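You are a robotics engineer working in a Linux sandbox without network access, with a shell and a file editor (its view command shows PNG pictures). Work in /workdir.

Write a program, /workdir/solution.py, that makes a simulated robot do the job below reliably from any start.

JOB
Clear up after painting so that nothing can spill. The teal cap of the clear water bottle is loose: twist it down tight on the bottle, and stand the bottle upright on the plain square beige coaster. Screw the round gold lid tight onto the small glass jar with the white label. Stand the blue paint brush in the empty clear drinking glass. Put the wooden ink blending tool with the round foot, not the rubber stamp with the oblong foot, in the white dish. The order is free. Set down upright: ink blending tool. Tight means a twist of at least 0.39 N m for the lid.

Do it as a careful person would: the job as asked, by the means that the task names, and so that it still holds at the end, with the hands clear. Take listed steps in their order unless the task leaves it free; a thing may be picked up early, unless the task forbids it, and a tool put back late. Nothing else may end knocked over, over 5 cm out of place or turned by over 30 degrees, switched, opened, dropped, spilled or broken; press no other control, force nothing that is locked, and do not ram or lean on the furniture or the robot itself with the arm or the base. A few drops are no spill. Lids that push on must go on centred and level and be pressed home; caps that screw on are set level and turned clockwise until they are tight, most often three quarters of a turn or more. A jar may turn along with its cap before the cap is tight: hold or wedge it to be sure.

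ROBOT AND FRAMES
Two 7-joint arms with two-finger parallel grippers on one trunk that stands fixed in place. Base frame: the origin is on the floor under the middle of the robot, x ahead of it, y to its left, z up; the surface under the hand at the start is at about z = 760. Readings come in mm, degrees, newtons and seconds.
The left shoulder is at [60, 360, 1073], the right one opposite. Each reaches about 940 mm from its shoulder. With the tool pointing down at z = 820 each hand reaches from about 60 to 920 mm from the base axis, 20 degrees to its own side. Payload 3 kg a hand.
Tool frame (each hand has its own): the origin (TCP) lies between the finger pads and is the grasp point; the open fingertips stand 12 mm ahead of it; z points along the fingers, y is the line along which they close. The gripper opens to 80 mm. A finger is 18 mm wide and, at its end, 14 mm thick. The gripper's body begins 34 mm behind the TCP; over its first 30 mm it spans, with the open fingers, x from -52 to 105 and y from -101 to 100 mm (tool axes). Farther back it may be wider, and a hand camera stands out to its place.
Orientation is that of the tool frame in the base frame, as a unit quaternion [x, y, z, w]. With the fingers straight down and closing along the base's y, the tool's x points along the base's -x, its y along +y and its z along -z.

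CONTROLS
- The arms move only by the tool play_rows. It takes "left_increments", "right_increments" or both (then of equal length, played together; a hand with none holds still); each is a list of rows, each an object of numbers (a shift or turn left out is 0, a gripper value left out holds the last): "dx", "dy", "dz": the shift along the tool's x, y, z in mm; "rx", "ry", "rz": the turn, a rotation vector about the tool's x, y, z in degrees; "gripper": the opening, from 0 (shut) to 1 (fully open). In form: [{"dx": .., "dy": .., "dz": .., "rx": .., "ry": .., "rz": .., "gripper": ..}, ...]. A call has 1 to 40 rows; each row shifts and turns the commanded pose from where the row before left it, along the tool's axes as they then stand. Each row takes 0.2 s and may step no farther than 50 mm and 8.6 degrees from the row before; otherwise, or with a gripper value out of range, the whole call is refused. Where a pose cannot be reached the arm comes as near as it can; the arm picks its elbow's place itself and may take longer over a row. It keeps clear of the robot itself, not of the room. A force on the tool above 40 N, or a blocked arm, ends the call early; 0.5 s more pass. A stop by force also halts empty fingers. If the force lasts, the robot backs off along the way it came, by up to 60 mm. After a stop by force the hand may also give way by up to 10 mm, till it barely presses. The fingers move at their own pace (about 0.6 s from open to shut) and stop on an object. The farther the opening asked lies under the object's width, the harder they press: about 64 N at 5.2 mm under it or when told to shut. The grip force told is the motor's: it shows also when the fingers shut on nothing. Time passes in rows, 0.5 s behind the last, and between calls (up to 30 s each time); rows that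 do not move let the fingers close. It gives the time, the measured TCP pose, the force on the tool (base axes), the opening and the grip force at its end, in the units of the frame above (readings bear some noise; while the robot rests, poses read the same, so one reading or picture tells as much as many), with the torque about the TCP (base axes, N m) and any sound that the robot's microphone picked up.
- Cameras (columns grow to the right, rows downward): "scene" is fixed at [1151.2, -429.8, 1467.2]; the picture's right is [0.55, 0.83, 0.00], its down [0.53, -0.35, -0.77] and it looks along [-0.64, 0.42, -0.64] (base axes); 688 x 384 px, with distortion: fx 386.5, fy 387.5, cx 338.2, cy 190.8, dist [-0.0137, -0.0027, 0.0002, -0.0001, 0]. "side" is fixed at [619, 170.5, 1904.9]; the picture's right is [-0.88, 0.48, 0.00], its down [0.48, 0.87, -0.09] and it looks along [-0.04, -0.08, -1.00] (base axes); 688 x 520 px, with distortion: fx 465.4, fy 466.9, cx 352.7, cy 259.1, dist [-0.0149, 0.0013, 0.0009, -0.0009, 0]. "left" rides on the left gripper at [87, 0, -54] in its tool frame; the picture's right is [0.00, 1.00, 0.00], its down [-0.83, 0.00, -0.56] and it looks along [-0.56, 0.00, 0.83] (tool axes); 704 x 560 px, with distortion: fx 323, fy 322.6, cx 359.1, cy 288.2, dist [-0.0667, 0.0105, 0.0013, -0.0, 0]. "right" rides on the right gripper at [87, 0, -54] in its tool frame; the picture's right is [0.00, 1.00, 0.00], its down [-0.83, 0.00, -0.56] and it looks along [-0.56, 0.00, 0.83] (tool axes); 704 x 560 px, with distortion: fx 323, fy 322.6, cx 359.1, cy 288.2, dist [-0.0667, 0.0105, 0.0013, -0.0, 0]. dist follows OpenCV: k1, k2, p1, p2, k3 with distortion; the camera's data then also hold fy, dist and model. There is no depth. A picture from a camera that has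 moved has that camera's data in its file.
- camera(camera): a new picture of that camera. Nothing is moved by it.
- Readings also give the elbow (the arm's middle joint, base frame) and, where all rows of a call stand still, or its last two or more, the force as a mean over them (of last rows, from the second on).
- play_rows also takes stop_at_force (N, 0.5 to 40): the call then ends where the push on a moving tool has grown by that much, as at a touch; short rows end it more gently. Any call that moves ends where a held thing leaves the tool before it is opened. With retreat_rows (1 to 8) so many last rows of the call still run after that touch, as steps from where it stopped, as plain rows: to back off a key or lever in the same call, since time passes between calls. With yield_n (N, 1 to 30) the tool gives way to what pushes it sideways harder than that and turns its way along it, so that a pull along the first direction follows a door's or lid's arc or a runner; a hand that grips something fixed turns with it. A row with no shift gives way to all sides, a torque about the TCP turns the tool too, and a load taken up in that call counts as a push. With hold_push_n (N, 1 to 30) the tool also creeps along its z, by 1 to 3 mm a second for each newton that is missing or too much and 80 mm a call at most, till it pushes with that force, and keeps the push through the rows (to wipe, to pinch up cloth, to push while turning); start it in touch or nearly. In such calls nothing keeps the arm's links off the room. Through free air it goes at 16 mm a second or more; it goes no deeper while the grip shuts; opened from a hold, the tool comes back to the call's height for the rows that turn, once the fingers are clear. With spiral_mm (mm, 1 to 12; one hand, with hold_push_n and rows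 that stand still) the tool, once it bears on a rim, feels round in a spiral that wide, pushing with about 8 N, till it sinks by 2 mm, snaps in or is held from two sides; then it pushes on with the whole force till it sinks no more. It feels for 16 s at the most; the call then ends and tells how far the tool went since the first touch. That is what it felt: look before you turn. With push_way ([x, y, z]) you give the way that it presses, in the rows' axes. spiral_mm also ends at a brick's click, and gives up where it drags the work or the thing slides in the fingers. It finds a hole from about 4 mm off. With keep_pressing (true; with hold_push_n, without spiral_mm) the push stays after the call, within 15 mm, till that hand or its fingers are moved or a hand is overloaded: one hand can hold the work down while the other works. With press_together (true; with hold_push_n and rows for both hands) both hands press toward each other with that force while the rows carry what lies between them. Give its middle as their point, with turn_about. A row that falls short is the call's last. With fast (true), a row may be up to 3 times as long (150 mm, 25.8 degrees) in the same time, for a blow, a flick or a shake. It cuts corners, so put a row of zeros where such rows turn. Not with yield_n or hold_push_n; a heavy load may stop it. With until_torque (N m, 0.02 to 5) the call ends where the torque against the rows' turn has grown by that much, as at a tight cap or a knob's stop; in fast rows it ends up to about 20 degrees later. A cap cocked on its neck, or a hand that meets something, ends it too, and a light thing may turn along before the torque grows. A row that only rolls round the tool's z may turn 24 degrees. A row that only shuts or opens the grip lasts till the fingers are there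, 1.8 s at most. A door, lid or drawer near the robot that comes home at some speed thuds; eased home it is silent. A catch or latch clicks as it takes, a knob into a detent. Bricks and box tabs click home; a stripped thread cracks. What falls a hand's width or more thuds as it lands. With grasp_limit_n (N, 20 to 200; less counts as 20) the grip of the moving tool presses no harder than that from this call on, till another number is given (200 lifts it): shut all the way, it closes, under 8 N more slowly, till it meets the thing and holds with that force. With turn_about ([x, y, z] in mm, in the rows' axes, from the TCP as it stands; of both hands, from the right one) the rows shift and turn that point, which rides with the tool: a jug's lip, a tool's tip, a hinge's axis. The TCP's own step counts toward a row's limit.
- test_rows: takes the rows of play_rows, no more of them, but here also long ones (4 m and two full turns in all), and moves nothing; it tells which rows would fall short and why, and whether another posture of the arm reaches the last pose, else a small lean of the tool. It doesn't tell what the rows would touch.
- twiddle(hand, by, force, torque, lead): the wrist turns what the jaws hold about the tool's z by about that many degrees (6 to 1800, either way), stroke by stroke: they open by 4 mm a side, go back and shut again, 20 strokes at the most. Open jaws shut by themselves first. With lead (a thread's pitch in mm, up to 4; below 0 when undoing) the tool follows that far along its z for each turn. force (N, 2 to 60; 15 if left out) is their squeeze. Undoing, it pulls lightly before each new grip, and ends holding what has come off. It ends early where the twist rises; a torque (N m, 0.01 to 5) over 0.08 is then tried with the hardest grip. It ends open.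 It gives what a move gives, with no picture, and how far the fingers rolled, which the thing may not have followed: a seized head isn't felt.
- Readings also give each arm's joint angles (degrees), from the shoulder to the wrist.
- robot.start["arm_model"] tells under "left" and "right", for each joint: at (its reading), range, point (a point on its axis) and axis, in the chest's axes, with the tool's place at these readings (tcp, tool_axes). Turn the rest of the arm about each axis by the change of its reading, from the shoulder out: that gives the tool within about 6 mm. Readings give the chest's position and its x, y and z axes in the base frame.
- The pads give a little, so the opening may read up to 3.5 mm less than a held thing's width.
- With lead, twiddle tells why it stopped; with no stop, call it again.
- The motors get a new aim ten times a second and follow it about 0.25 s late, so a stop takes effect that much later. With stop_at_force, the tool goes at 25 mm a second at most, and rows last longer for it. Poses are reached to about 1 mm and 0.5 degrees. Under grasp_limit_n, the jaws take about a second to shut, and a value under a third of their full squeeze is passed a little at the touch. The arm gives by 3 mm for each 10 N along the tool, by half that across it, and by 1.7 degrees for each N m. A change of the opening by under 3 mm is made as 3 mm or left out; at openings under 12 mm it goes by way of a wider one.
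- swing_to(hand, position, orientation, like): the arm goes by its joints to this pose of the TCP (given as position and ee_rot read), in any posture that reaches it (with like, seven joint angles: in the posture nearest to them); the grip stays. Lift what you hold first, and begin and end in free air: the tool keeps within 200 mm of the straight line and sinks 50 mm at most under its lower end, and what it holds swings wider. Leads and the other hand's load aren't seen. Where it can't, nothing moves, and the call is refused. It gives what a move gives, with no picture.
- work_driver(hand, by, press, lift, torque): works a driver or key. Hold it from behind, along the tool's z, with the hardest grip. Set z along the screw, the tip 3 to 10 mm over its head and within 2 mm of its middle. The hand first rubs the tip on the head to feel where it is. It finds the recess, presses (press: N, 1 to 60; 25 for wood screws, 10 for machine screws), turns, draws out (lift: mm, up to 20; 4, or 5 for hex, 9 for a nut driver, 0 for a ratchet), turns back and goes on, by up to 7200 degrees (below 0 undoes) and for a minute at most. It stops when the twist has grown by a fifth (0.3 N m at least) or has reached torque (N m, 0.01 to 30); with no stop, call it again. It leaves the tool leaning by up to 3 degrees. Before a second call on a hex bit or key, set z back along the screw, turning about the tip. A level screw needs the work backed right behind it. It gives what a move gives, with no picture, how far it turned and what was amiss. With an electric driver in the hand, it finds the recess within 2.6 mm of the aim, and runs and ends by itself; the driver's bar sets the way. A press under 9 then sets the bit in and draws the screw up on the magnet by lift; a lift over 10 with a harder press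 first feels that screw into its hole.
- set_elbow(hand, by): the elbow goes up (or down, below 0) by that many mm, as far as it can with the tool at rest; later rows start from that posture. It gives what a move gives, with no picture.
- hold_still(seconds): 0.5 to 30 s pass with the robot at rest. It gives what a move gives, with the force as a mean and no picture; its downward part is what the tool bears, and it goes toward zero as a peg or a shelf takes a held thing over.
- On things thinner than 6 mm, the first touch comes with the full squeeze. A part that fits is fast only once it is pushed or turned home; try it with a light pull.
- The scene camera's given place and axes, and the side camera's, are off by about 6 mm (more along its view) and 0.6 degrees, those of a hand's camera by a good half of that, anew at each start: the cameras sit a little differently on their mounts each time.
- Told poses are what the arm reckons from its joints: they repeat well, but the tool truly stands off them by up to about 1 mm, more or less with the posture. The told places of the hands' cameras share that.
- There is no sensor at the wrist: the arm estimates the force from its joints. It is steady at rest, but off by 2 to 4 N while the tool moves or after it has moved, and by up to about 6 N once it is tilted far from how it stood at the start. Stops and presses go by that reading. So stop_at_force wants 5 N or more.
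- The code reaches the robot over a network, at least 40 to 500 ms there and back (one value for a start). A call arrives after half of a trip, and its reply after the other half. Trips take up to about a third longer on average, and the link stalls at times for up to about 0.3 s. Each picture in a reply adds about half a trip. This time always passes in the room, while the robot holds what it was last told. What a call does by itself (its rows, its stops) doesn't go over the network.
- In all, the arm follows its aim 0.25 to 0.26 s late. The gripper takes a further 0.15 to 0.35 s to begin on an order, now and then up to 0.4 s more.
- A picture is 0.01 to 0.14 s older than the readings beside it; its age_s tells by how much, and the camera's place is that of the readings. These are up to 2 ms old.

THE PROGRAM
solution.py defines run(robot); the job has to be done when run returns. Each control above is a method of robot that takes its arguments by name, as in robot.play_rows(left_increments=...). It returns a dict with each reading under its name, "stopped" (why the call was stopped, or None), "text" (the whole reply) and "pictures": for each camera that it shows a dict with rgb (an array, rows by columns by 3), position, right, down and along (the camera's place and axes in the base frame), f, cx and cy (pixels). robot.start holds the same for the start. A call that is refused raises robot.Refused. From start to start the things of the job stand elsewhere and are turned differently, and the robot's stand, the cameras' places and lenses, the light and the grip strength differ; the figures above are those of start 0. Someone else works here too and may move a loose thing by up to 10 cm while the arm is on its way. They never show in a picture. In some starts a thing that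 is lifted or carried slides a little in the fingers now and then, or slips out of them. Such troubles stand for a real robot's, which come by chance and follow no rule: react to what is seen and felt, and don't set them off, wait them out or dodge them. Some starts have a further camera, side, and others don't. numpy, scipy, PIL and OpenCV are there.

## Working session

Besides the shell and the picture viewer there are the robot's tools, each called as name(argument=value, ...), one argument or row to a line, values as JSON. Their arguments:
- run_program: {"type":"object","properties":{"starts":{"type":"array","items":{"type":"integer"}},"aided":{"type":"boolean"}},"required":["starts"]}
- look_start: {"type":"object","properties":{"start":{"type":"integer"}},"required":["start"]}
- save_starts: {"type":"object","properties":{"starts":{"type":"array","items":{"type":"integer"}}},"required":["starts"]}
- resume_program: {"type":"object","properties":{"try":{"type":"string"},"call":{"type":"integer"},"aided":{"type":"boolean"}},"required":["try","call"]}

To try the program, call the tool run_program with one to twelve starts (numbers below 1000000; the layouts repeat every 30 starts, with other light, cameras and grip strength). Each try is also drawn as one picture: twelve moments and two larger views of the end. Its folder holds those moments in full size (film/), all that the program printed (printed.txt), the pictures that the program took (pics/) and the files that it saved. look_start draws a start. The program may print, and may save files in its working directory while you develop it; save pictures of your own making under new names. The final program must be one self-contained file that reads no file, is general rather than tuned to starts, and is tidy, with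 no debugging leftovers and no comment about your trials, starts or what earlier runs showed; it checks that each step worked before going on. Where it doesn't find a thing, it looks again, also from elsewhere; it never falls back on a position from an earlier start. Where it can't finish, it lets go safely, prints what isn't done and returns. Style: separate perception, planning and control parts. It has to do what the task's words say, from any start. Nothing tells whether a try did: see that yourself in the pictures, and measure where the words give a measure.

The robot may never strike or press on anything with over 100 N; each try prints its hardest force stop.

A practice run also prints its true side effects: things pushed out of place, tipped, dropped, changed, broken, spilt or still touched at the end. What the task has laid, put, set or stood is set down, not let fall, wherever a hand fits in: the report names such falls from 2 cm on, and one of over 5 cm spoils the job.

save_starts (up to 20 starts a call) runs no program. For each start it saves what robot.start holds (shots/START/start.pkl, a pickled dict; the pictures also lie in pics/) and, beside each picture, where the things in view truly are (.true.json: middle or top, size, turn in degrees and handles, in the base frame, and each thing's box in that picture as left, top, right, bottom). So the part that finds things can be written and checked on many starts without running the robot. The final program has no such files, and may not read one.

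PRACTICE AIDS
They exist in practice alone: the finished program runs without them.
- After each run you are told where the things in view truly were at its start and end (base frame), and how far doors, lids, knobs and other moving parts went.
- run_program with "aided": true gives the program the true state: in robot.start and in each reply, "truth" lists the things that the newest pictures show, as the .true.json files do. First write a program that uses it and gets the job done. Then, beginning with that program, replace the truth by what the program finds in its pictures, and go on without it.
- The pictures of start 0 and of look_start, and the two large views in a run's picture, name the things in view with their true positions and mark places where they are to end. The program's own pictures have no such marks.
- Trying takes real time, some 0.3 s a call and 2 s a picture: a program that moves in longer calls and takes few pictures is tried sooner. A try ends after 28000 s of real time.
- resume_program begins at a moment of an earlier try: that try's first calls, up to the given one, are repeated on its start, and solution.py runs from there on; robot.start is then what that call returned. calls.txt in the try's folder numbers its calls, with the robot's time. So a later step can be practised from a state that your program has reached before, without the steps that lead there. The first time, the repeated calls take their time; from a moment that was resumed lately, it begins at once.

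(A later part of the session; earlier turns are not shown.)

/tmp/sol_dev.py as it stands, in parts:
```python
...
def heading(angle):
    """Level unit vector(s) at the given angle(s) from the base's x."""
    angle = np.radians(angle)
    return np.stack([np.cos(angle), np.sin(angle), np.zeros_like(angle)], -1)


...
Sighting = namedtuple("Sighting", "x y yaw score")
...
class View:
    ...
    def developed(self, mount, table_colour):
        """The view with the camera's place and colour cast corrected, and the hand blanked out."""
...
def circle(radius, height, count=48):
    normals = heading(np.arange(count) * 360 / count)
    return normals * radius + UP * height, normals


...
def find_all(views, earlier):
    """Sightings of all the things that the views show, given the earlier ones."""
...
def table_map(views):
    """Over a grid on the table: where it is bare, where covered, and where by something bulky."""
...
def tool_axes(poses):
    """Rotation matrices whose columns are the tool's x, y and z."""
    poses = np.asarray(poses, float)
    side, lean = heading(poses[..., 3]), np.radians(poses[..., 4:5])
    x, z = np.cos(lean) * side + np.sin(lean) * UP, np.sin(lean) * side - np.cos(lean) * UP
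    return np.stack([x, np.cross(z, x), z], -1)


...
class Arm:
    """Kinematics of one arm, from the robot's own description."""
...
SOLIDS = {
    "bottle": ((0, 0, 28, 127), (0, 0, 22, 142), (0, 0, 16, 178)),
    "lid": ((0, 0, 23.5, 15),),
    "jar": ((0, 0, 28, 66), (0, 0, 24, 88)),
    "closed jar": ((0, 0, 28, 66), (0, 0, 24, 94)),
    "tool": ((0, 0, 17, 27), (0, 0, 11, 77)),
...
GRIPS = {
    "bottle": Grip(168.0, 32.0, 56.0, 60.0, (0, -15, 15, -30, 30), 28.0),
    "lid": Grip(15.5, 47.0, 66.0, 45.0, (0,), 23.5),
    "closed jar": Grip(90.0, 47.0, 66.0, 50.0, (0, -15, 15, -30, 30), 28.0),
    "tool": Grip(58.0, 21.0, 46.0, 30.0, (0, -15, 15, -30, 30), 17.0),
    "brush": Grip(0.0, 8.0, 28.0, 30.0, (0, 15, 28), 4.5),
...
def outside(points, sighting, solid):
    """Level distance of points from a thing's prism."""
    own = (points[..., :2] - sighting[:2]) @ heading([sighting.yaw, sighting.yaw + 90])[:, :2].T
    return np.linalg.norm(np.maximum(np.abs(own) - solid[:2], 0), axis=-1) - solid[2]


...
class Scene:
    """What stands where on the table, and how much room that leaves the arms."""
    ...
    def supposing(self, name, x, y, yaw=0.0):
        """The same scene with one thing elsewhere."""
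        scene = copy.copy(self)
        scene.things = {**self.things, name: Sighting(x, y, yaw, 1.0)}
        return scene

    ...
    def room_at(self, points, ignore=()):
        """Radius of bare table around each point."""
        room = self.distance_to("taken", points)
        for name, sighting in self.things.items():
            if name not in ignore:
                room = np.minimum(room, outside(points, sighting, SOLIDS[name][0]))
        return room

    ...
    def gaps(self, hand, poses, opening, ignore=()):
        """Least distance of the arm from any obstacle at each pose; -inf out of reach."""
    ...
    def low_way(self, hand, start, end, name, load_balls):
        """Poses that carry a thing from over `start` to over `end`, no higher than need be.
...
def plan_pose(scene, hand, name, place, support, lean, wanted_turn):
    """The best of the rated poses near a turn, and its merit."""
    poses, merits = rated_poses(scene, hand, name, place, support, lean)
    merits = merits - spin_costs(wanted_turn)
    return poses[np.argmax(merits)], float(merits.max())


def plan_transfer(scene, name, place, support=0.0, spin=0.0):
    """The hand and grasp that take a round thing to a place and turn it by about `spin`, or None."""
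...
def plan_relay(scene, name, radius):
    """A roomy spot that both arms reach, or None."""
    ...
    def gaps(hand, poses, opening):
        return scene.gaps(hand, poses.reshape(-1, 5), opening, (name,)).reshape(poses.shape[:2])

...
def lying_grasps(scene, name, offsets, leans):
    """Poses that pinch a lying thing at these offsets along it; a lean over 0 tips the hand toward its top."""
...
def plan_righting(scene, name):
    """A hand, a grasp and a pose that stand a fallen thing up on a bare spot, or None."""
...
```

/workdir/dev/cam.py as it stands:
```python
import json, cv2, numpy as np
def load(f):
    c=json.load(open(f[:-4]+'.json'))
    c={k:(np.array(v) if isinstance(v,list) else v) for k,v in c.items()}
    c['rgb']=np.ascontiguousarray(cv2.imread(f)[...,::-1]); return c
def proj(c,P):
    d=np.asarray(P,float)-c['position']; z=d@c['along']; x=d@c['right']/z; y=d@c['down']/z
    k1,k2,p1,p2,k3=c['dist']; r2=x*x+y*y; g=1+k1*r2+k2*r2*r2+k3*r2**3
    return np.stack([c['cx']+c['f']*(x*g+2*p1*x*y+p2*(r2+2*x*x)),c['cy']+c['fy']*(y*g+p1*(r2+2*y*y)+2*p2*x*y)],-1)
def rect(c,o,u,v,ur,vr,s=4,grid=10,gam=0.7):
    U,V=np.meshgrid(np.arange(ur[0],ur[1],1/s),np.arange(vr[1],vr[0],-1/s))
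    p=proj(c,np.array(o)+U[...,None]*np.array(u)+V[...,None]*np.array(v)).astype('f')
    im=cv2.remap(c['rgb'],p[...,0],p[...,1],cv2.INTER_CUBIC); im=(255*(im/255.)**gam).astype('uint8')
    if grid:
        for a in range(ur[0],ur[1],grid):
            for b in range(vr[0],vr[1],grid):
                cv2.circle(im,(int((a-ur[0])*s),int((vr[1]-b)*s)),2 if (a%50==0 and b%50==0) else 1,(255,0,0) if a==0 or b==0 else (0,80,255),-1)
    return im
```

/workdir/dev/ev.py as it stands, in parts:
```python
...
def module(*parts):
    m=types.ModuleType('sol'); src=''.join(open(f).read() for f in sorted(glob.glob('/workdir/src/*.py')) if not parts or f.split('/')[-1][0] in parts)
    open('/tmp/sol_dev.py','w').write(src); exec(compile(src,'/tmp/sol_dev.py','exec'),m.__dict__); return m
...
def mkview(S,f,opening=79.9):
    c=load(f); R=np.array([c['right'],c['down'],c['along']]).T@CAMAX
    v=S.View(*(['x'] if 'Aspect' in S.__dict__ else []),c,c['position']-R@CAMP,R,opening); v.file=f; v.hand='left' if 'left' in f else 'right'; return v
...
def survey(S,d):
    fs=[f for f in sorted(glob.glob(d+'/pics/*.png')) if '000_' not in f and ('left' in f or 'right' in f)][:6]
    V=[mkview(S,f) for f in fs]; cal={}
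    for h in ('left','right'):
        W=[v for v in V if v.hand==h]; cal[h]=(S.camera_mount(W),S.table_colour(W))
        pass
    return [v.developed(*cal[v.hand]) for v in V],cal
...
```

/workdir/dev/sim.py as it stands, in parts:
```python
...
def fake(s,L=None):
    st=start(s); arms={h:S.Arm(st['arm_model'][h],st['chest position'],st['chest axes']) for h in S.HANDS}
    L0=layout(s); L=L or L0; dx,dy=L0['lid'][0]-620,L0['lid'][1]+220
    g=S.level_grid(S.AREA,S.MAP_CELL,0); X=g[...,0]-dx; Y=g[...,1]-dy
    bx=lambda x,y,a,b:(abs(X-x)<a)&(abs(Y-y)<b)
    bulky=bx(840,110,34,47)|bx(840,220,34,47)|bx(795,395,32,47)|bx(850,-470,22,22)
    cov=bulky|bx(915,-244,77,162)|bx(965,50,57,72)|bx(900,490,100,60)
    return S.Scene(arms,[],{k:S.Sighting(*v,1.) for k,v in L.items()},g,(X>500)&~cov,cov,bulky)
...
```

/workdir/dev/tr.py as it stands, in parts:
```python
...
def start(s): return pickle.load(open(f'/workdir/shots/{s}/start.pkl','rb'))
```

run_program(
  starts=[284,278,290,263,264,265,266,267,268,269],
)

```text
start 284: the program ran to its end; ended at 583 s after 250 calls; force stops 0; side effects: none; picture: runs/043_start284/film.png
truly, at the start (base frame, mm): water bottle middle [625.0, 56.0, 844.0], turned 9.0 degrees; chipboard blank middle [521.0, 78.0, 762.0], turned 103.0 degrees; clip jar middle [692.0, -159.0, 804.0], turned 115.0 degrees; paint brush middle [696.0, -327.0, 764.0], turned -61.0 degrees; water jar top [675.0, 278.0, 769.0], turned 139.0 degrees; ink blending tool middle [500.0, -270.0, 795.0], turned 100.0 degrees; sponge dish middle [505.0, 385.0, 776.0], turned 157.0 degrees; lid middle [625.0, 56.0, 926.0], turned 9.0 degrees; brush water glass middle [675.0, 278.0, 810.0], turned 139.0 degrees; lid middle [570.0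, -220.0, 767.0], turned -90.0 degrees
truly, at the end (base frame, mm): water bottle middle [521.0, 77.0, 848.0], turned 1.0 degrees; chipboard blank middle [521.0, 78.0, 762.0], turned 103.0 degrees; clip jar middle [692.0, -156.0, 804.0], turned 104.0 degrees; paint brush middle [684.0, 255.0, 856.0], turned 112.0 degrees; water jar top [675.0, 278.0, 769.0], turned 139.0 degrees; ink blending tool middle [505.0, 386.0, 799.0], turned 99.0 degrees; sponge dish middle [505.0, 385.0, 776.0], turned 157.0 degrees; lid middle [521.0, 77.0, 927.0], turned 91.0 degrees; lid middle [692.0, -156.0, 844.0], turned 90.0 degrees; sponge middle [745.0, 395.0, 776.0]; brush water glass middle [675.0, 278.0, 810.0], turned 139.0 degrees; rubber stamp middle [790.0, 10.0, 792.0], turned -90.0 degrees; label print button middle [862.0, 490.0, 822.0], slid to -0.0 (shut 0.0, open 2.0); ink pad lid middle [790.0, 110.0, 776.0], turned -90.0 degrees; ink pad middle [790.0, 110.0, 768.0], turned -90.0 degrees; label printer middle [868.0, 490.0, 790.0], turned -90.0 degrees
truly, parts that move: label print button slides from 0 (shut) to 2 (open) mm: -0 at the start, -0 to -0 on the way, -0 at the end; top desk drawer slides from 0 (shut) to 400 (open) mm: 0 at the start, 0 to 0 on the way, 0 at the end; hutch drawer slides from 0 (shut) to 164 (open) mm: 0 at the start, 0 to 0 on the way, 0 at the end
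The cap of the bottle took a twist of 1.13 N m.
The cap of the closed jar took a twist of 1.30 N m.
The job is done.

start 278: the program ran to its end; ended at 547 s after 243 calls; force stops 0; side effects: none; picture: runs/043_start278/film.png
truly, at the start (base frame, mm): water bottle middle [676.0, -107.0, 844.0], turned 22.0 degrees; chipboard blank middle [537.0, 150.0, 762.0], turned 178.0 degrees; clip jar middle [575.0, 13.0, 804.0], turned 29.0 degrees; paint brush middle [621.0, -404.0, 764.0], turned -96.0 degrees; water jar top [647.0, 288.0, 769.0], turned -171.0 degrees; ink blending tool middle [437.0, -175.0, 795.0], turned 170.0 degrees; sponge dish middle [489.0, 294.0, 776.0], turned 174.0 degrees; lid middle [676.0, -107.0, 926.0], turned 22.0 degrees; brush water glass middle [647.0, 288.0, 810.0], turned -171.0 degrees; ink pad lid middle [740.0, 220.0, 776.0], turned -90.0 degrees; lid middle [520.0, -220.0, 767.0], turned -90.0 degrees; ink pad middle [740.0, 220.0, 768.0], turned -90.0 degrees; ink pad lid middle [740.0, 110.0, 776.0], turned -90.0 degrees; ink pad middle [740.0, 110.0, 768.0], turned -90.0 degrees; sponge middle [695.0, 395.0, 776.0]; rubber stamp middle [740.0, 10.0, 792.0], turned -90.0 degrees
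truly, at the end (base frame, mm): water bottle middle [537.0, 150.0, 848.0], turned 5.0 degrees; chipboard blank middle [537.0, 150.0, 762.0], turned 177.0 degrees; clip jar middle [573.0, 14.0, 804.0], turned 28.0 degrees; paint brush middle [632.0, 268.0, 857.0], turned 52.0 degrees; water jar top [647.0, 288.0, 769.0], turned -171.0 degrees; ink blending tool middle [488.0, 293.0, 799.0], turned 171.0 degrees; sponge dish middle [489.0, 294.0, 776.0], turned 173.0 degrees; lid middle [537.0, 150.0, 927.0], turned 95.0 degrees; lid middle [573.0, 14.0, 844.0], turned 120.0 degrees; label print button middle [812.0, 490.0, 822.0], slid to -0.0 (shut 0.0, open 2.0); sponge middle [695.0, 395.0, 776.0]; rubber stamp middle [740.0, 10.0, 792.0], turned -90.0 degrees; brush water glass middle [647.0, 288.0, 810.0], turned -171.0 degrees; ink pad lid middle [740.0, 110.0, 776.0], turned -90.0 degrees; label printer middle [818.0, 490.0, 790.0], turned -90.0 degrees; ink pad middle [740.0, 110.0, 768.0], turned -90.0 degrees
truly, parts that move: label print button slides from 0 (shut) to 2 (open) mm: -0 at the start, -0 to -0 on the way, -0 at the end; stapler arm turns from 0 (shut) to 9 (open) degrees: -0 at the start, -0 to -0 on the way, -0 at the end; hutch drawer slides from 0 (shut) to 164 (open) mm: 0 at the start, 0 to 0 on the way, 0 at the end
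The cap of the bottle took a twist of 1.22 N m.
The cap of the closed jar took a twist of 1.32 N m.
The job is done.

start 290: the program ran to its end; ended at 554 s after 226 calls; force stops 0; side effects: none; picture: runs/043_start290/film.png
truly, at the start (base frame, mm): water bottle middle [662.0, 6.0, 844.0], turned -16.0 degrees; chipboard blank middle [589.0, 190.0, 762.0], turned -8.0 degrees; clip jar middle [575.0, -352.0, 804.0], turned 15.0 degrees; paint brush middle [711.0, -302.0, 764.0], turned -117.0 degrees; water jar top [744.0, 190.0, 769.0], turned -46.0 degrees; ink blending tool middle [713.0, -141.0, 795.0], turned -82.0 degrees; sponge dish middle [617.0, 352.0, 776.0], turned -106.0 degrees; lid middle [662.0, 6.0, 926.0], turned -16.0 degrees; brush water glass middle [744.0, 190.0, 810.0], turned -46.0 degrees; lid middle [620.0, -270.0, 767.0], turned -90.0 degrees; ink pad lid middle [840.0, 170.0, 776.0], turned -90.0 degrees; ink pad middle [840.0, 170.0, 768.0], turned -90.0 degrees; sponge middle [795.0, 345.0, 776.0]; ink pad lid middle [840.0, 60.0, 776.0], turned -90.0 degrees; ink pad middle [840.0, 60.0, 768.0], turned -90.0 degrees
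truly, at the end (base frame, mm): water bottle middle [591.0, 191.0, 848.0], turned -19.0 degrees; chipboard blank middle [589.0, 190.0, 762.0], turned -8.0 degrees; clip jar middle [575.0, -350.0, 804.0], turned 11.0 degrees; paint brush middle [749.0, 165.0, 857.0], turned 101.0 degrees; water jar top [744.0, 190.0, 769.0], turned -46.0 degrees; ink blending tool middle [616.0, 353.0, 799.0], turned -82.0 degrees; sponge dish middle [617.0, 352.0, 776.0], turned -106.0 degrees; lid middle [591.0, 191.0, 927.0], turned 71.0 degrees; sponge middle [795.0, 345.0, 776.0]; rubber stamp middle [840.0, -40.0, 792.0], turned -90.0 degrees; label print button middle [912.0, 440.0, 822.0], slid to -0.0 (shut 0.0, open 2.0); brush water glass middle [744.0, 190.0, 810.0], turned -46.0 degrees; lid middle [575.0, -350.0, 844.0], turned 59.0 degrees; ink pad lid middle [840.0, 60.0, 776.0], turned -90.0 degrees; ink pad middle [840.0, 60.0, 768.0], turned -90.0 degrees
truly, parts that move: label print button slides from 0 (shut) to 2 (open) mm: -0 at the start, -0 to -0 on the way, -0 at the end; stapler arm turns from 0 (shut) to 9 (open) degrees: -0 at the start, -0 to -0 on the way, -0 at the end
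The cap of the bottle took a twist of 1.44 N m.
The cap of the closed jar took a twist of 1.55 N m.
The job is done.

start 263: the program ran to its end; ended at 455 s after 206 calls; force stops 0; side effects: none; picture: runs/043_start263/film.png
truly, at the start (base frame, mm): water bottle middle [573.0, 40.0, 844.0], turned -97.0 degrees; chipboard blank middle [598.0, 138.0, 762.0], turned 5.0 degrees; clip jar middle [435.0, -134.0, 804.0], turned -150.0 degrees; paint brush middle [583.0, -236.0, 764.0], turned -102.0 degrees; water jar top [626.0, 266.0, 769.0], turned 104.0 degrees; ink blending tool middle [447.0, 91.0, 795.0], turned 79.0 degrees; sponge dish middle [485.0, 382.0, 776.0], turned -60.0 degrees; lid middle [573.0, 40.0, 926.0], turned -97.0 degrees; lid middle [520.0, -170.0, 767.0], turned -90.0 degrees; brush water glass middle [626.0, 266.0, 810.0], turned 104.0 degrees; ink pad lid middle [740.0, 160.0, 776.0], turned -90.0 degrees; ink pad lid middle [740.0, 270.0, 776.0], turned -90.0 degrees; ink pad middle [740.0, 160.0, 768.0], turned -90.0 degrees; ink pad middle [740.0, 270.0, 768.0], turned -90.0 degrees; rubber stamp middle [740.0, 60.0, 792.0], turned -90.0 degrees; sponge middle [695.0, 445.0, 776.0]
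truly, at the end (base frame, mm): water bottle middle [597.0, 136.0, 848.0], turned -122.0 degrees; chipboard blank middle [598.0, 138.0, 762.0], turned 5.0 degrees; clip jar middle [437.0, -133.0, 804.0], turned -161.0 degrees; paint brush middle [604.0, 254.0, 857.0], turned 24.0 degrees; water jar top [626.0, 266.0, 769.0], turned 104.0 degrees; ink blending tool middle [484.0, 382.0, 799.0], turned 79.0 degrees; sponge dish middle [485.0, 382.0, 776.0], turned -60.0 degrees; lid middle [597.0, 136.0, 927.0], turned -32.0 degrees; lid middle [437.0, -133.0, 844.0], turned 85.0 degrees; sponge middle [695.0, 445.0, 776.0]; label print button middle [812.0, 540.0, 822.0], slid to -0.0 (shut 0.0, open 2.0); rubber stamp middle [740.0, 60.0, 792.0], turned -90.0 degrees; brush water glass middle [626.0, 266.0, 810.0], turned 104.0 degrees; label printer middle [818.0, 540.0, 790.0], turned -90.0 degrees; ink pad lid middle [740.0, 270.0, 776.0], turned -90.0 degrees; chipboard divider middle [815.0, -84.0, 761.0], turned -88.0 degrees
truly, parts that move: label print button slides from 0 (shut) to 2 (open) mm: -0 at the start, -0 to -0 on the way, -0 at the end; spray bottle trigger turns from 0 (shut) to 20 (open) degrees: -0 at the start, -0 to -0 on the way, -0 at the end
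The cap of the bottle took a twist of 1.06 N m.
The cap of the closed jar took a twist of 1.51 N m.
The job is done.

start 264: the program ran to its end; ended at 620 s after 278 calls; force stops 0; side effects: none; picture: runs/043_start264/film.png
truly, at the start (base frame, mm): water bottle middle [646.0, -54.0, 844.0], turned 21.0 degrees; chipboard blank middle [550.0, 95.0, 762.0], turned -73.0 degrees; clip jar middle [750.0, -224.0, 804.0], turned 111.0 degrees; paint brush middle [726.0, -420.0, 764.0], turned -178.0 degrees; ink blending tool middle [540.0, -340.0, 795.0], turned 20.0 degrees; sponge dish middle [624.0, 226.0, 776.0], turned 170.0 degrees; lid middle [646.0, -54.0, 926.0], turned 20.0 degrees; lid middle [620.0, -270.0, 767.0], turned -90.0 degrees; brush water glass middle [753.0, 167.0, 810.0], turned 174.0 degrees; ink pad lid middle [840.0, 170.0, 776.0], turned -90.0 degrees; ink pad lid middle [840.0, 60.0, 776.0], turned -90.0 degrees; ink pad middle [840.0, 170.0, 768.0], turned -90.0 degrees
truly, at the end (base frame, mm): water bottle middle [552.0, 94.0, 848.0], turned 7.0 degrees; chipboard blank middle [550.0, 95.0, 762.0], turned -74.0 degrees; clip jar middle [751.0, -225.0, 804.0], turned 96.0 degrees; paint brush middle [759.0, 191.0, 856.0], turned -103.0 degrees; water jar top [753.0, 167.0, 769.0], turned 174.0 degrees; ink blending tool middle [623.0, 226.0, 799.0], turned 20.0 degrees; sponge dish middle [624.0, 226.0, 776.0], turned 171.0 degrees; lid middle [552.0, 94.0, 927.0], turned 97.0 degrees; lid middle [751.0, -225.0, 844.0], turned 81.0 degrees; sponge middle [795.0, 345.0, 776.0]; rubber stamp middle [840.0, -40.0, 792.0], turned -90.0 degrees; brush water glass middle [753.0, 167.0, 810.0],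 turned 174.0 degrees; label print button middle [912.0, 440.0, 822.0], slid to -0.0 (shut 0.0, open 2.0); ink pad lid middle [840.0, 60.0, 776.0], turned -90.0 degrees; ink pad middle [840.0, 60.0, 768.0], turned -90.0 degrees
truly, parts that move: label print button slides from 0 (shut) to 2 (open) mm: -0 at the start, -0 to -0 on the way, -0 at the end; hutch drawer slides from 0 (shut) to 164 (open) mm: 0 at the start, 0 to 0 on the way, 0 at the end
The cap of the bottle took a twist of 1.05 N m.
Looking again, because the hand has stopped short of its place.
The cap of the closed jar took a twist of 1.44 N m.
The job is done.

start 265: the program ran to its end; ended at 561 s after 248 calls; force stops 0; side effects: none; picture: runs/043_start265/film.png
truly, at the start (base frame, mm): water bottle middle [688.0, -167.0, 844.0], turned -151.0 degrees; chipboard blank middle [485.0, 52.0, 762.0], turned -179.0 degrees; clip jar middle [571.0, -60.0, 804.0], turned 66.0 degrees; paint brush middle [643.0, -398.0, 764.0], turned 60.0 degrees; water jar top [639.0, 253.0, 769.0], turned -148.0 degrees; ink blending tool middle [649.0, 31.0, 795.0], turned -113.0 degrees; sponge dish middle [464.0, 283.0, 776.0], turned 103.0 degrees; lid middle [688.0, -167.0, 926.0], turned -151.0 degrees; brush water glass middle [639.0, 253.0, 810.0], turned -148.0 degrees; ink pad lid middle [740.0, 220.0, 776.0], turned -90.0 degrees; ink pad middle [740.0, 220.0, 768.0], turned -90.0 degrees; lid middle [520.0, -220.0, 767.0], turned -90.0 degrees; ink pad lid middle [740.0, 110.0, 776.0], turned -90.0 degrees; ink pad middle [740.0, 110.0, 768.0], turned -90.0 degrees; sponge middle [695.0, 395.0, 776.0]; rubber stamp middle [740.0, 10.0, 792.0], turned -90.0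 degrees
truly, at the end (base frame, mm): water bottle middle [484.0, 51.0, 848.0], turned -157.0 degrees; chipboard blank middle [485.0, 52.0, 762.0], turned -179.0 degrees; clip jar middle [572.0, -57.0, 804.0], turned 54.0 degrees; paint brush middle [664.0, 255.0, 856.0], turned -175.0 degrees; water jar top [639.0, 253.0, 769.0], turned -148.0 degrees; ink blending tool middle [464.0, 283.0, 799.0], turned -113.0 degrees; sponge dish middle [464.0, 283.0, 776.0], turned 103.0 degrees; lid middle [484.0, 51.0, 927.0], turned -67.0 degrees; lid middle [572.0, -57.0, 844.0], turned 115.0 degrees; label print button middle [812.0, 490.0, 822.0], slid to -0.0 (shut 0.0, open 2.0); sponge middle [695.0, 395.0, 776.0]; rubber stamp middle [740.0, 10.0, 792.0], turned -90.0 degrees; spray bottle trigger middle [975.0, 526.0, 985.0], turned to -0.0 degrees (shut 0.0, open 20.0); brush water glass middle [639.0, 253.0, 810.0], turned -148.0 degrees; ink pad lid middle [740.0, 110.0, 776.0], turned -90.0 degrees; label printer middle [818.0, 490.0, 790.0], turned -90.0 degrees
truly, parts that move: label print button slides from 0 (shut) to 2 (open) mm: -0 at the start, -0 to -0 on the way, -0 at the end; spray bottle trigger turns from 0 (shut) to 20 (open) degrees: -0 at the start, -0 to -0 on the way, -0 at the end; top desk drawer slides from 0 (shut) to 400 (open) mm: 0 at the start, 0 to 0 on the way, 0 at the end; stapler arm turns from 0 (shut) to 9 (open) degrees: -0 at the start, -0 to -0 on the way, -0 at the end; hutch drawer slides from 0 (shut) to 164 (open) mm: 0 at the start, 0 to 0 on the way, 0 at the end
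The cap of the bottle took a twist of 1.31 N m.
The cap of the closed jar took a twist of 1.28 N m.
The job is done.

start 266: the program ran to its end; ended at 508 s after 223 calls; force stops 0; side effects: none; picture: runs/043_start266/film.png
truly, at the start (base frame, mm): water bottle middle [654.0, 7.0, 844.0], turned -142.0 degrees; chipboard blank middle [467.0, 10.0, 762.0], turned -133.0 degrees; clip jar middle [612.0, -141.0, 804.0], turned 17.0 degrees; paint brush middle [616.0, -340.0, 764.0], turned 171.0 degrees; water jar top [452.0, 192.0, 769.0], turned -49.0 degrees; ink blending tool middle [427.0, -169.0, 795.0], turned 48.0 degrees; sponge dish middle [472.0, 333.0, 776.0], turned -12.0 degrees; lid middle [654.0, 7.0, 926.0], turned -142.0 degrees; lid middle [520.0, -270.0, 767.0], turned -90.0 degrees; brush water glass middle [452.0, 192.0, 810.0], turned -49.0 degrees; sponge middle [695.0, 345.0, 776.0]; ink pad lid middle [740.0, 170.0, 776.0], turned -90.0 degrees; ink pad middle [740.0, 170.0, 768.0], turned -90.0 degrees; ink pad lid middle [740.0, 60.0, 776.0], turned -90.0 degrees; ink pad middle [740.0, 60.0, 768.0], turned -90.0 degrees; label print button middle [812.0, 440.0, 822.0], slid to -0.0 (shut 0.0, open 2.0)
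truly, at the end (base frame, mm): water bottle middle [469.0, 9.0, 848.0], turned -154.0 degrees; chipboard blank middle [467.0, 10.0, 762.0], turned -133.0 degrees; clip jar middle [613.0, -140.0, 804.0], turned 15.0 degrees; paint brush middle [440.0, 213.0, 857.0], turned -58.0 degrees; water jar top [452.0, 192.0, 769.0], turned -49.0 degrees; ink blending tool middle [471.0, 332.0, 799.0], turned 48.0 degrees; sponge dish middle [472.0, 333.0, 776.0], turned -12.0 degrees; lid middle [469.0, 9.0, 927.0], turned -64.0 degrees; lid middle [613.0, -140.0, 844.0], turned 148.0 degrees; label print button middle [812.0, 440.0, 822.0], slid to -0.0 (shut 0.0, open 2.0); rubber stamp middle [740.0, -40.0, 792.0], turned -90.0 degrees; spray bottle trigger middle [975.0, 476.0, 985.0], turned to -0.0 degrees (shut 0.0, open 20.0); sponge middle [695.0, 345.0, 776.0]; ink pad lid middle [740.0, 60.0, 776.0], turned -90.0 degrees; ink pad middle [740.0, 60.0, 768.0], turned -90.0 degrees; label printer middle [818.0, 440.0, 790.0], turned -90.0 degrees
truly, parts that move: label print button slides from 0 (shut) to 2 (open) mm: -0 at the start, -0 to -0 on the way, -0 at the end; spray bottle trigger turns from 0 (shut) to 20 (open) degrees: -0 at the start, -0 to -0 on the way, -0 at the end; top desk drawer slides from 0 (shut) to 400 (open) mm: 0 at the start, 0 to 0 on the way, 0 at the end; stapler arm turns from 0 (shut) to 9 (open) degrees: -0 at the start, -0 to -0 on the way, -0 at the end; hutch drawer slides from 0 (shut) to 164 (open) mm: 0 at the start, 0 to 0 on the way, 0 at the end
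The cap of the bottle took a twist of 0.94 N m.
The cap of the closed jar took a twist of 1.27 N m.
The job is done.

start 267: the program ran to its end; ended at 546 s after 204 calls; force stops 0; side effects: none; picture: runs/043_start267/film.png
truly, at the start (base frame, mm): water bottle middle [494.0, -110.0, 844.0], turned 52.0 degrees; chipboard blank middle [638.0, -32.0, 762.0], turned 133.0 degrees; clip jar middle [592.0, -297.0, 804.0], turned -47.0 degrees; paint brush middle [753.0, -62.0, 764.0], turned 88.0 degrees; water jar top [540.0, 202.0, 769.0], turned 112.0 degrees; ink blending tool middle [670.0, -213.0, 795.0], turned 9.0 degrees; sponge dish middle [572.0, 413.0, 776.0], turned -19.0 degrees; lid middle [494.0, -110.0, 926.0], turned 52.0 degrees; lid middle [570.0, -220.0, 767.0], turned -90.0 degrees; brush water glass middle [540.0, 202.0, 810.0], turned 112.0 degrees
truly, at the end (base frame, mm): water bottle middle [638.0, -33.0, 848.0], turned 49.0 degrees; chipboard blank middle [638.0, -32.0, 762.0], turned 133.0 degrees; clip jar middle [593.0, -297.0, 804.0], turned -56.0 degrees; paint brush middle [559.0, 185.0, 857.0], turned 142.0 degrees; water jar top [540.0, 202.0, 769.0], turned 111.0 degrees; ink blending tool middle [572.0, 414.0, 799.0], turned 10.0 degrees; sponge dish middle [572.0, 413.0, 776.0], turned -19.0 degrees; lid middle [638.0, -33.0, 927.0], turned 139.0 degrees; sponge middle [745.0, 395.0, 776.0]; lid middle [593.0, -297.0, 844.0], turned 6.0 degrees; label print button middle [862.0, 490.0, 822.0], slid to -0.0 (shut 0.0, open 2.0); rubber stamp middle [790.0, 10.0, 792.0], turned -90.0 degrees; ink pad lid middle [790.0, 110.0, 776.0], turned -90.0 degrees; brush water glass middle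 [540.0, 202.0, 810.0], turned 111.0 degrees; ink pad middle [790.0, 110.0, 768.0], turned -90.0 degrees; label printer middle [868.0, 490.0, 790.0], turned -90.0 degrees
truly, parts that move: label print button slides from 0 (shut) to 2 (open) mm: -0 at the start, -0 to -0 on the way, -0 at the end; stapler arm turns from 0 (shut) to 9 (open) degrees: -0 at the start, -0 to -0 on the way, -0 at the end
The cap of the bottle took a twist of 1.21 N m.
The cap of the closed jar took a twist of 1.53 N m.
The job is done.

start 268: the program ran to its end; ended at 587 s after 221 calls; force stops 0; side effects: none; picture: runs/043_start268/film.png
truly, at the start (base frame, mm): water bottle middle [576.0, -98.0, 844.0], turned -67.0 degrees; chipboard blank middle [587.0, 94.0, 762.0], turned 173.0 degrees; clip jar middle [677.0, -64.0, 804.0], turned 109.0 degrees; paint brush middle [773.0, -312.0, 764.0], turned -68.0 degrees; water jar top [731.0, 78.0, 769.0], turned 157.0 degrees; ink blending tool middle [534.0, -20.0, 795.0], turned -132.0 degrees; sponge dish middle [668.0, 375.0, 776.0], turned 20.0 degrees; lid middle [576.0, -98.0, 926.0], turned -67.0 degrees; lid middle [620.0, -220.0, 767.0], turned -90.0 degrees; brush water glass middle [731.0, 78.0, 810.0], turned 157.0 degrees; ink pad lid middle [840.0, 220.0, 776.0], turned -90.0 degrees; sponge middle [795.0, 395.0, 776.0]; ink pad middle [840.0, 220.0, 768.0], turned -90.0 degrees; ink pad lid middle [840.0, 110.0, 776.0], turned -90.0 degrees; ink pad middle [840.0, 110.0, 768.0], turned -90.0 degrees; rubber stamp middle [840.0, 10.0, 792.0], turned -90.0 degrees
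truly, at the end (base frame, mm): water bottle middle [587.0, 92.0, 848.0], turned -77.0 degrees; chipboard blank middle [587.0, 94.0, 762.0], turned 173.0 degrees; clip jar middle [680.0, -64.0, 804.0], turned 104.0 degrees; paint brush middle [736.0, 103.0, 857.0], turned -93.0 degrees; water jar top [731.0, 78.0, 769.0], turned 157.0 degrees; ink blending tool middle [663.0, 375.0, 799.0], turned -132.0 degrees; sponge dish middle [668.0, 375.0, 776.0], turned 20.0 degrees; lid middle [587.0, 92.0, 927.0], turned 13.0 degrees; lid middle [680.0, -64.0, 844.0], turned 106.0 degrees; brush water glass middle [731.0, 78.0, 810.0], turned 157.0 degrees; sponge middle [795.0, 395.0, 776.0]; rubber stamp middle [840.0, 10.0, 792.0], turned -90.0 degrees; label print button middle [912.0, 490.0, 822.0], slid to -0.0 (shut 0.0, open 2.0); ink pad lid middle [840.0, 110.0, 776.0], turned -90.0 degrees; ink pad middle [840.0, 110.0, 768.0], turned -90.0 degrees
truly, parts that move: label print button slides from 0 (shut) to 2 (open) mm: -0 at the start, -0 to -0 on the way, -0 at the end
The cap of the bottle took a twist of 1.38 N m.
The cap of the closed jar took a twist of 1.31 N m.
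The job is done.

start 269: the program ran to its end; ended at 629 s after 293 calls; force stops 0; side effects: dauber tipped; picture: runs/043_start269/film.png
truly, at the start (base frame, mm): water bottle middle [528.0, -45.0, 844.0], turned 68.0 degrees; chipboard blank middle [504.0, 48.0, 762.0], turned 13.0 degrees; clip jar middle [503.0, -142.0, 804.0], turned -142.0 degrees; paint brush middle [723.0, -70.0, 764.0], turned 104.0 degrees; water jar top [690.0, 263.0, 769.0], turned 22.0 degrees; ink blending tool middle [645.0, -54.0, 795.0], turned -90.0 degrees; sponge dish middle [548.0, 195.0, 776.0], turned 169.0 degrees; lid middle [528.0, -45.0, 926.0], turned 68.0 degrees; brush water glass middle [690.0, 263.0, 810.0], turned 22.0 degrees; lid middle [570.0, -220.0, 767.0], turned -90.0 degrees; ink pad lid middle [790.0, 220.0, 776.0], turned -90.0 degrees; chipboard divider middle [865.0, -244.0, 761.0], turned -90.0 degrees; ink pad middle [790.0, 220.0, 768.0], turned -90.0 degrees; sponge middle [745.0, 395.0, 776.0]; ink pad lid middle [790.0, 110.0, 776.0], turned -90.0 degrees; chipboard divider middle [865.0, -134.0, 761.0], turned -88.0 degrees
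truly, at the end (base frame, mm): water bottle middle [506.0, 48.0, 848.0], turned 64.0 degrees; chipboard blank middle [504.0, 48.0, 762.0], turned 13.0 degrees; clip jar middle [505.0, -141.0, 804.0], turned -156.0 degrees; paint brush middle [692.0, 238.0, 857.0], turned 92.0 degrees; water jar top [690.0, 263.0, 769.0], turned 22.0 degrees; ink blending tool middle [589.0, -15.0, 774.0], turned -29.0 degrees; sponge dish middle [548.0, 195.0, 776.0], turned 169.0 degrees; lid middle [506.0, 48.0, 927.0], turned 154.0 degrees; lid middle [505.0, -141.0, 844.0], turned 7.0 degrees; sponge middle [745.0, 395.0, 776.0]; label print button middle [862.0, 490.0, 822.0], slid to -0.0 (shut 0.0, open 2.0); rubber stamp middle [790.0, 10.0, 792.0], turned -90.0 degrees; brush water glass middle [690.0, 263.0, 810.0], turned 22.0 degrees; ink pad lid middle [790.0, 110.0, 776.0], turned -90.0 degrees; ink pad middle [790.0, 110.0, 768.0], turned -90.0 degrees; label printer middle [868.0, 490.0, 790.0], turned -90.0 degrees
truly, parts that move: label print button slides from 0 (shut) to 2 (open) mm: -0 at the start, -0 to -0 on the way, -0 at the end; spray bottle trigger turns from 0 (shut) to 20 (open) degrees: -0 at the start, -0 to -0 on the way, -0 at the end; stapler arm turns from 0 (shut) to 9 (open) degrees: -0 at the start, -0 to -0 on the way, -0 at the end
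Looking again, because a move was stopped: stopped in row 11 (left hand): the held thing left the tool; the commanded pose is now the measured one.
Looking again, because no hand can stand the tool up.
Looking again, because no hand can stand the tool up.
The cap of the bottle took a twist of 1.23 N m.
The cap of the closed jar took a twist of 1.42 N m.
Looking again, because no hand can stand the tool up.
Looking again, because no hand can stand the tool up.
Looking again, because no hand can stand the tool up.
Not done: the ink blending tool does not stand in the dish.
```

View /workdir/runs/043_start269/film.png

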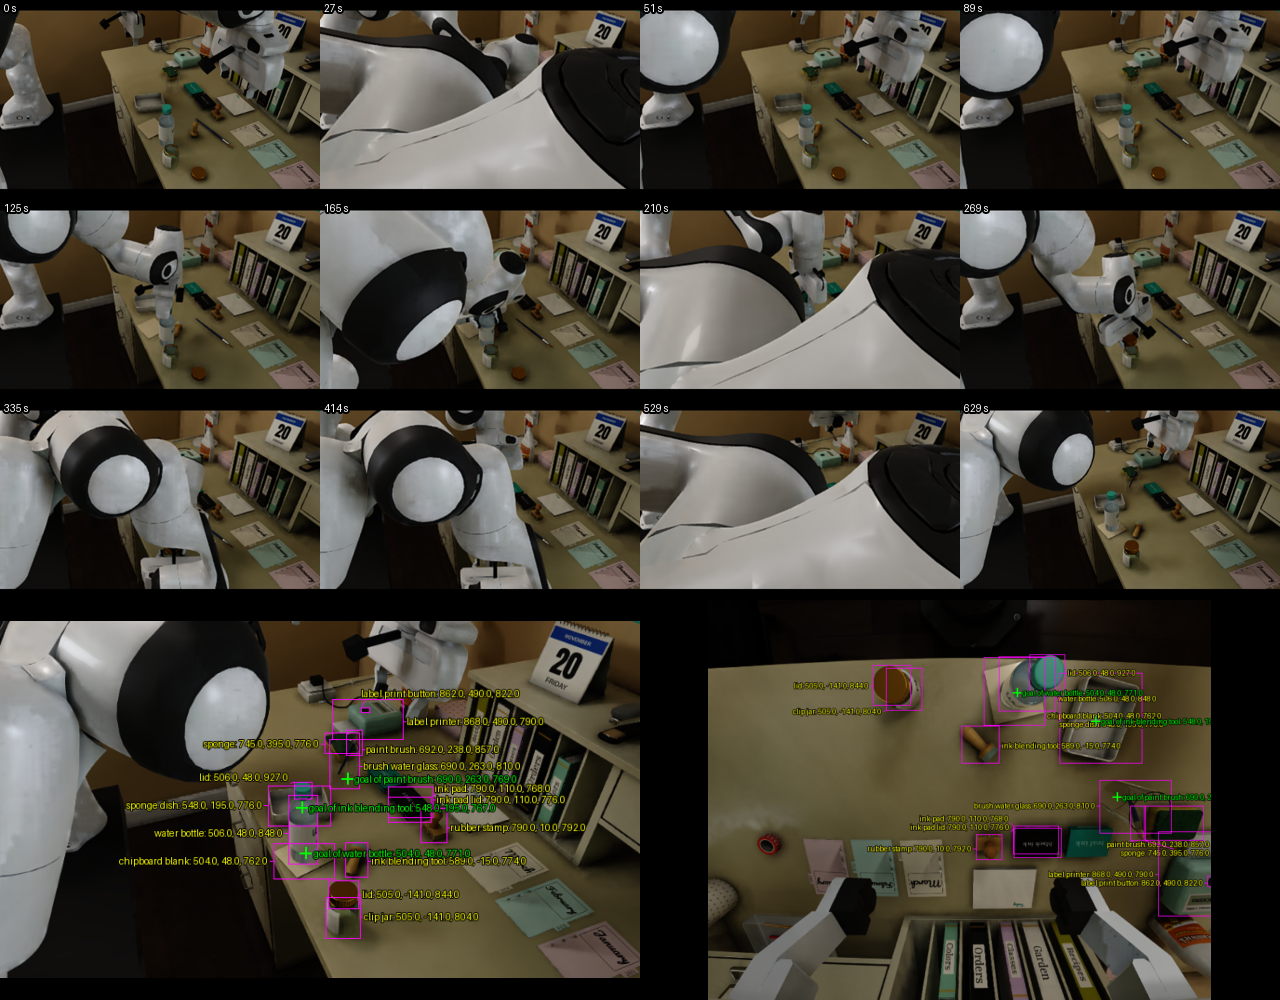

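```bash
cd /workdir; ls runs/043_start269/pics | grep png | tr '\n' ' '; echo; head -45 runs/043_start269/calls.txt | tr '\n' ';'; echo; tail -5 runs/043_start269/calls.txt; cat dev/cl.py; cat src/b_perception.py | sed -n 1,60p
```

```text
000_left.png 000_right.png 000_scene.png 000_side.png 002_left.png 003_right.png 005_left.png 006_right.png 009_left.png 010_right.png 019_left.png 032_left.png 033_right.png 036_left.png 037_right.png 039_left.png 040_right.png 045_left.png 046_right.png 049_left.png 050_right.png 052_left.png 053_right.png 058_left.png 059_right.png 062_left.png 063_right.png 065_left.png 066_right.png 073_right.png 087_left.png 093_right.png 120_left.png 127_left.png 135_left.png 136_right.png 138_left.png 139_right.png 141_left.png 142_right.png 149_right.png 154_right.png 155_right.png 170_right.png 177_left.png 235_left.png 236_right.png 238_left.png 239_right.png 241_left.png 242_right.png 248_right.png 261_left.png 262_right.png 264_left.png 265_right.png 267_left.png 268_right.png 274_left.png 282_left.png 291_left.png 292_right.png 294_left.png 295_right.png 298_left.png 299_right.png 303_left.png 304_right.png 306_left.png 307_right.png 309_left.png 310_right.png 315_left.png 316_right.png 318_left.png 319_right.png 321_left.png 322_right.png 326_left.png 327_right.png 329_left.png 330_right.png 332_left.png 333_right.png 
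1 1.8 s play_rows;2 1.9 s camera;3 2.1 s camera;4 4.0 s play_rows;5 4.1 s camera;6 4.3 s camera;7 6.2 s play_rows;8 6.3 s camera;9 6.4 s camera;10 14.6 s swing_to;11 15.4 s swing_to;12 20.3 s play_rows;13 26.7 s play_rows;14 27.9 s play_rows;15 28.0 s camera;16 31.8 s play_rows;17 34.6 s play_rows;18 36.4 s play_rows;19 37.9 s play_rows;20 40.5 s play_rows;21 41.8 s play_rows;22 43.8 s play_rows;23 45.6 s play_rows;24 48.4 s play_rows;25 48.5 s camera;26 48.6 s camera;27 50.8 s play_rows;28 50.9 s camera;29 51.1 s camera;30 53.0 s play_rows;31 53.0 s camera;32 53.2 s camera;33 63.9 s swing_to;34 65.0 s swing_to;35 67.6 s play_rows;36 67.7 s camera;37 67.9 s camera;38 69.8 s play_rows;39 69.8 s camera;40 70.0 s camera;41 72.7 s play_rows;42 72.8 s camera;43 72.9 s camera;44 83.2 s swing_to;45 84.0 s swing_to;
289 617.2 s play_rows
290 617.3 s camera
291 617.5 s camera
292 627.4 s swing_to
293 629.0 s swing_to
"""montage of the close looks (non-survey pictures) of runs: cl.py RUN from to [RUN from to]"""
import sys,json; sys.path.insert(0,'/workdir/dev')
from rl import *
def close(run):
    fs=[f for f in sorted(glob.glob('/workdir/runs/'+run+'/pics/*.png')) if '/000_' not in f]
    def sv(f):
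        c=load(f); return abs(c['position'][2]-1199)<12 and abs(c['position'][0]-560)<14
    return [f for f in fs if not sv(f)]
if __name__=='__main__':
    a=sys.argv[1:]; sel=[]
    for r,i,j in zip(a[::3],a[1::3],a[2::3]):
        fs=close(r); print(r,[os.path.basename(f)[:-4] for f in fs]); sel+=fs[int(i):int(j)]
    mont([load(f)['rgb'] for f in sel],4,'/tmp/a.png',(400,318),[f.split('start')[1].replace('/pics','')[:-4] for f in sel])
# ======================================================================================
# Perception
# ======================================================================================

Sighting = namedtuple("Sighting", "x y yaw score")

# A cue is a contrast that a thing shows along a line of points (in its own frame).
# "step": the channel is higher inside; "edge": it differs; "ridge": it peaks on the line.
Cue = namedtuple("Cue", "form channel contrast points normals weight width", defaults=(1.0, 0.0))

# Where `mark` lights up over `patch`, seen at `height`, the cues of the thing are tried.
# Their score has to reach `least`; the weakest cue makes up the share `strictness` of it.
Look = namedtuple("Look", "mark height patch yaws cues least strictness", defaults=(0.25,))

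# A thing as one view has it: its cues from there, the size of a pixel on it, and how much that view counts.
Aspect = namedtuple("Aspect", "view cues pixel weight")

AREA = ((330.0, 930.0), (-640.0, 720.0))
MAP_CELL = 4.0
FARTHEST_MOVE = 125.0
CHANNEL_STEP = np.float32(1 / 4096)

# Outline of a black finger pad as its hand's camera sees it (tool frame, y from the pad's face).
PAD = np.array([(6.4, -0.1, 12), (6.4, 10.8, 12), (7.5, 9.9, -3.8), (-8.5, 8.4, -4.9),
                (-8.5, 0.1, -4.8), (-8.5, 0.2, 1.4), (-8.5, 1.9, 4.1), (-8.5, 0, 6.7),
                (-7.7, 0.5, 12), (-2.4, -0.1, 12), (0.5, 1.1, 12), (3.4, -0.1, 12)])


def ramp(values, low, high):
    return np.clip((values - low) / (high - low), 0.0, 1.0)


def mean_seen(values, axis, prior=0.0):
    """Mean over what was seen (not NaN); `prior` zeros are counted in."""
    count = np.isfinite(values).sum(axis)
    return np.nansum(values, axis) / np.maximum(count + prior, 1e-6)


def packed(**channels):
    """Channels of a picture as whole numbers of CHANNEL_STEP, to save memory."""
    return {name: np.rint(channel / CHANNEL_STEP).astype(np.int16) for name, channel in channels.items()}


class View:
    """One picture of a hand camera, with the tool's pose and opening at that time."""

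    def __init__(self, hand, picture, tcp, axes, opening):
        self.hand, self.picture, self.tcp, self.axes, self.opening = hand, picture, tcp, axes, opening
        self.eye = np.array(picture["position"], float)
        self.frame = np.array([picture["right"], picture["down"], picture["along"]], float)
        log = np.log(cv2.GaussianBlur(picture["rgb"].astype(np.float32), (0, 0), 0.7) + 5.0)
        self.channels = packed(light=log.mean(-1), red=log[..., 0] - log[..., 1], blue=log[..., 2] - log[..., 1])
        self.hidden = np.zeros(log.shape[:2], np.uint8)

    def pixels(self, points):
        """Columns and rows of points; far outside the picture where they are not in sight."""
        cam = self.picture
        x, y, z = np.moveaxis(((points - self.eye) @ self.frame.T).astype(np.float32), -1, 0)
        ahead = z > 5.0
        x, y = x / np.where(ahead, z, 1e4), y / np.where(ahead, z, 1e4)
```

save_starts(
  starts=[269],
)

```text
shots/269: start.pkl, pics/000_scene.true.json, pics/000_right.true.json, pics/000_left.true.json, pics/000_side.true.json
```

```bash
cd /workdir && cat > dev/t269.py <<'E'
import sys,pickle,copy; sys.path.insert(0,'/workdir/dev')
from ev import *
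S=module('a','b','c')
def scene269(which):
    st=pickle.load(open('shots/269/start.pkl','rb')); arms={h:S.Arm(st['arm_model'][h],st['chest position'],st['chest axes']) for h in S.HANDS}
    fn='/tmp/s269_%d.pkl'%which
    try: things,maps=pickle.load(open(fn,'rb'))
    except FileNotFoundError:
        V,cal=survey(S,'runs/043_start269')
        names=['032_left 036_left 039_left 033_right 037_right 040_right','291_left 294_left 298_left 292_right 295_right 299_right'][which]
        W=[mkview(S,'runs/043_start269/pics/'+n+'.png') for n in names.split()]
        W=[v.developed(*cal[v.hand]) for v in W]
        things={k:tuple(v) for k,v in S.find_all(W,S.find_all(V,{})).items()}; maps=S.table_map(W); pickle.dump((things,maps),open(fn,'wb'))
    return S.Scene(arms,[],{k:S.Sighting(*v) for k,v in things.items()},*maps)
if __name__=='__main__':
  for w in (0,1):
    sc=scene269(w); print({k:np.round(v,1).tolist() for k,v in sc.things.items()})
    print('as is',S.plan_righting(sc,'fallen tool'))
    for n in sc.things:
        if n=='fallen tool': continue
        t=copy.copy(sc); t.things={k:v for k,v in sc.things.items() if k!=n}
        t0=time.time(); p=S.plan_righting(t,'fallen tool')
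        if p: print('without',n,p[0],p[1].round(),p[2].round(),'%.1fs'%(time.time()-t0))
E
python3 dev/t269.py
cat > dev/tfall.py <<'E'
import sys,copy,collections; sys.path.insert(0,'/workdir/dev')
from sim import *
rng=np.random.default_rng(int(sys.argv[1])); n=int(sys.argv[2]); C=collections.Counter()
def wo(sc,*names):
    t=copy.copy(sc); t.things={k:v for k,v in sc.things.items() if k not in names}; return t
def can(sc):
    g=S.lying_grasps(sc,'fallen tool',(21,),S.GRIPS['fallen tool'].leans)
    return any((sc.gaps(h,g,40.,('fallen tool',))>=4).any() for h in S.HANDS) and S.plan_righting(sc,'fallen tool') is not None
def falls(s,n):
    sc=fake(s); T=sc.things
    p=S.plan_transfer(sc,'tool',T['dish'],7); goal=T['dish']; sup=7
    if not p: goal=S.plan_relay(sc,'tool',45); sup=0; p=S.plan_transfer(sc,'tool',goal)
    hand,grasp=p; end=S.plan_pose(sc,hand,'tool',goal,sup,grasp[4],grasp[3])[0]
    under=np.pad(S.circle(17,-58,12)[0]@S.tool_axes(grasp),((0,0),(0,1)))
    way=sc.low_way(hand,grasp,end,'tool',under); base=wo(sc,'tool')
    for k in range(n):
        for _ in range(200):
            q=way[rng.integers(30),:2]+rng.normal(0,25,2); yaw=rng.uniform(0,360)
            pts=np.array([[*q,760]])+np.linspace(-22,22,5)[:,None]*S.heading(yaw)
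            if base.room_at(pts,('coaster',)).min()>15: break
        yield base.supposing('fallen tool',*q,yaw)
if __name__=='__main__':
  for s in range(30):
    for sc in falls(s,n):
        late=wo(sc,'lid','jar','brush'); T=sc.things; late.things.update({'bottle':T['coaster'],'closed jar':T['jar'],'standing brush':T['glass']})
        if can(sc): r='at once'
        elif can(wo(sc,'bottle')): r='without bottle'+(' (also late)' if can(late) else '')
        elif can(late): r='late'
        elif can(wo(late,'bottle')): r='late wo bottle'
        elif can(wo(late,'closed jar')): r='late wo jar'
        elif can(wo(late,'closed jar','bottle')): r='late wo both'
        elif can(wo(late,'closed jar','bottle','standing brush')): r='wo both, before brush'
        else: r='never, nearest '+min((k for k in late.things if k not in('fallen tool','bottle','closed jar','standing brush')),key=lambda k:S.outside(np.array(T['fallen tool']),late.things[k],S.SOLIDS[k][0]))
        C[r]+=1
    print(s,dict(C),flush=True)
E
export OMP_NUM_THREADS=1; (timeout 480 python3 dev/tfall.py 1 3 > /tmp/b0.txt &  timeout 480 python3 dev/tfall.py 2 3 > /tmp/b1.txt; wait); tail -n1 /tmp/b0.txt /tmp/b1.txt
```

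```text
{'bottle': [527.7, -46.3, 0.0, 0.9], 'coaster': [504.4, 46.2, 13.5, 0.9], 'brush': [722.0, -72.1, 284.4, 0.9], 'lid': [569.2, -221.7, 0.0, 0.9], 'glass': [690.7, 261.4, 0.0, 0.8], 'dish': [548.5, 193.3, 168.8, 0.8], 'jar': [502.3, -143.6, 0.0, 0.8], 'stamp': [788.3, 8.3, 86.9, 0.5], 'fallen tool': [586.6, -18.4, 226.9, 0.8]}
as is None
{'bottle': [505.3, 46.8, 0.0, 0.8], 'coaster': [503.9, 46.3, 13.8, 0.8], 'closed jar': [504.5, -142.6, 0.0, 0.9], 'glass': [690.9, 261.4, 0.0, 0.7], 'dish': [548.3, 193.0, 169.0, 0.8], 'stamp': [788.8, 8.3, 88.5, 0.5], 'fallen tool': [586.8, -17.7, 226.9, 0.8], 'standing brush': [690.9, 261.4, 0.0, 0.7]}
as is None
==> /tmp/b0.txt <==
29 {'never, nearest stamp': 3, 'never, nearest glass': 8, 'at once': 34, 'without bottle': 7, 'late': 1, 'never, nearest coaster': 22, 'never, nearest dish': 7, 'without bottle (also late)': 7, 'late wo both': 1}

==> /tmp/b1.txt <==
29 {'never, nearest glass': 5, 'without bottle': 3, 'at once': 40, 'never, nearest coaster': 20, 'late wo jar': 2, 'without bottle (also late)': 7, 'late': 1, 'never, nearest stamp': 4, 'never, nearest dish': 6, 'late wo both': 2}
```

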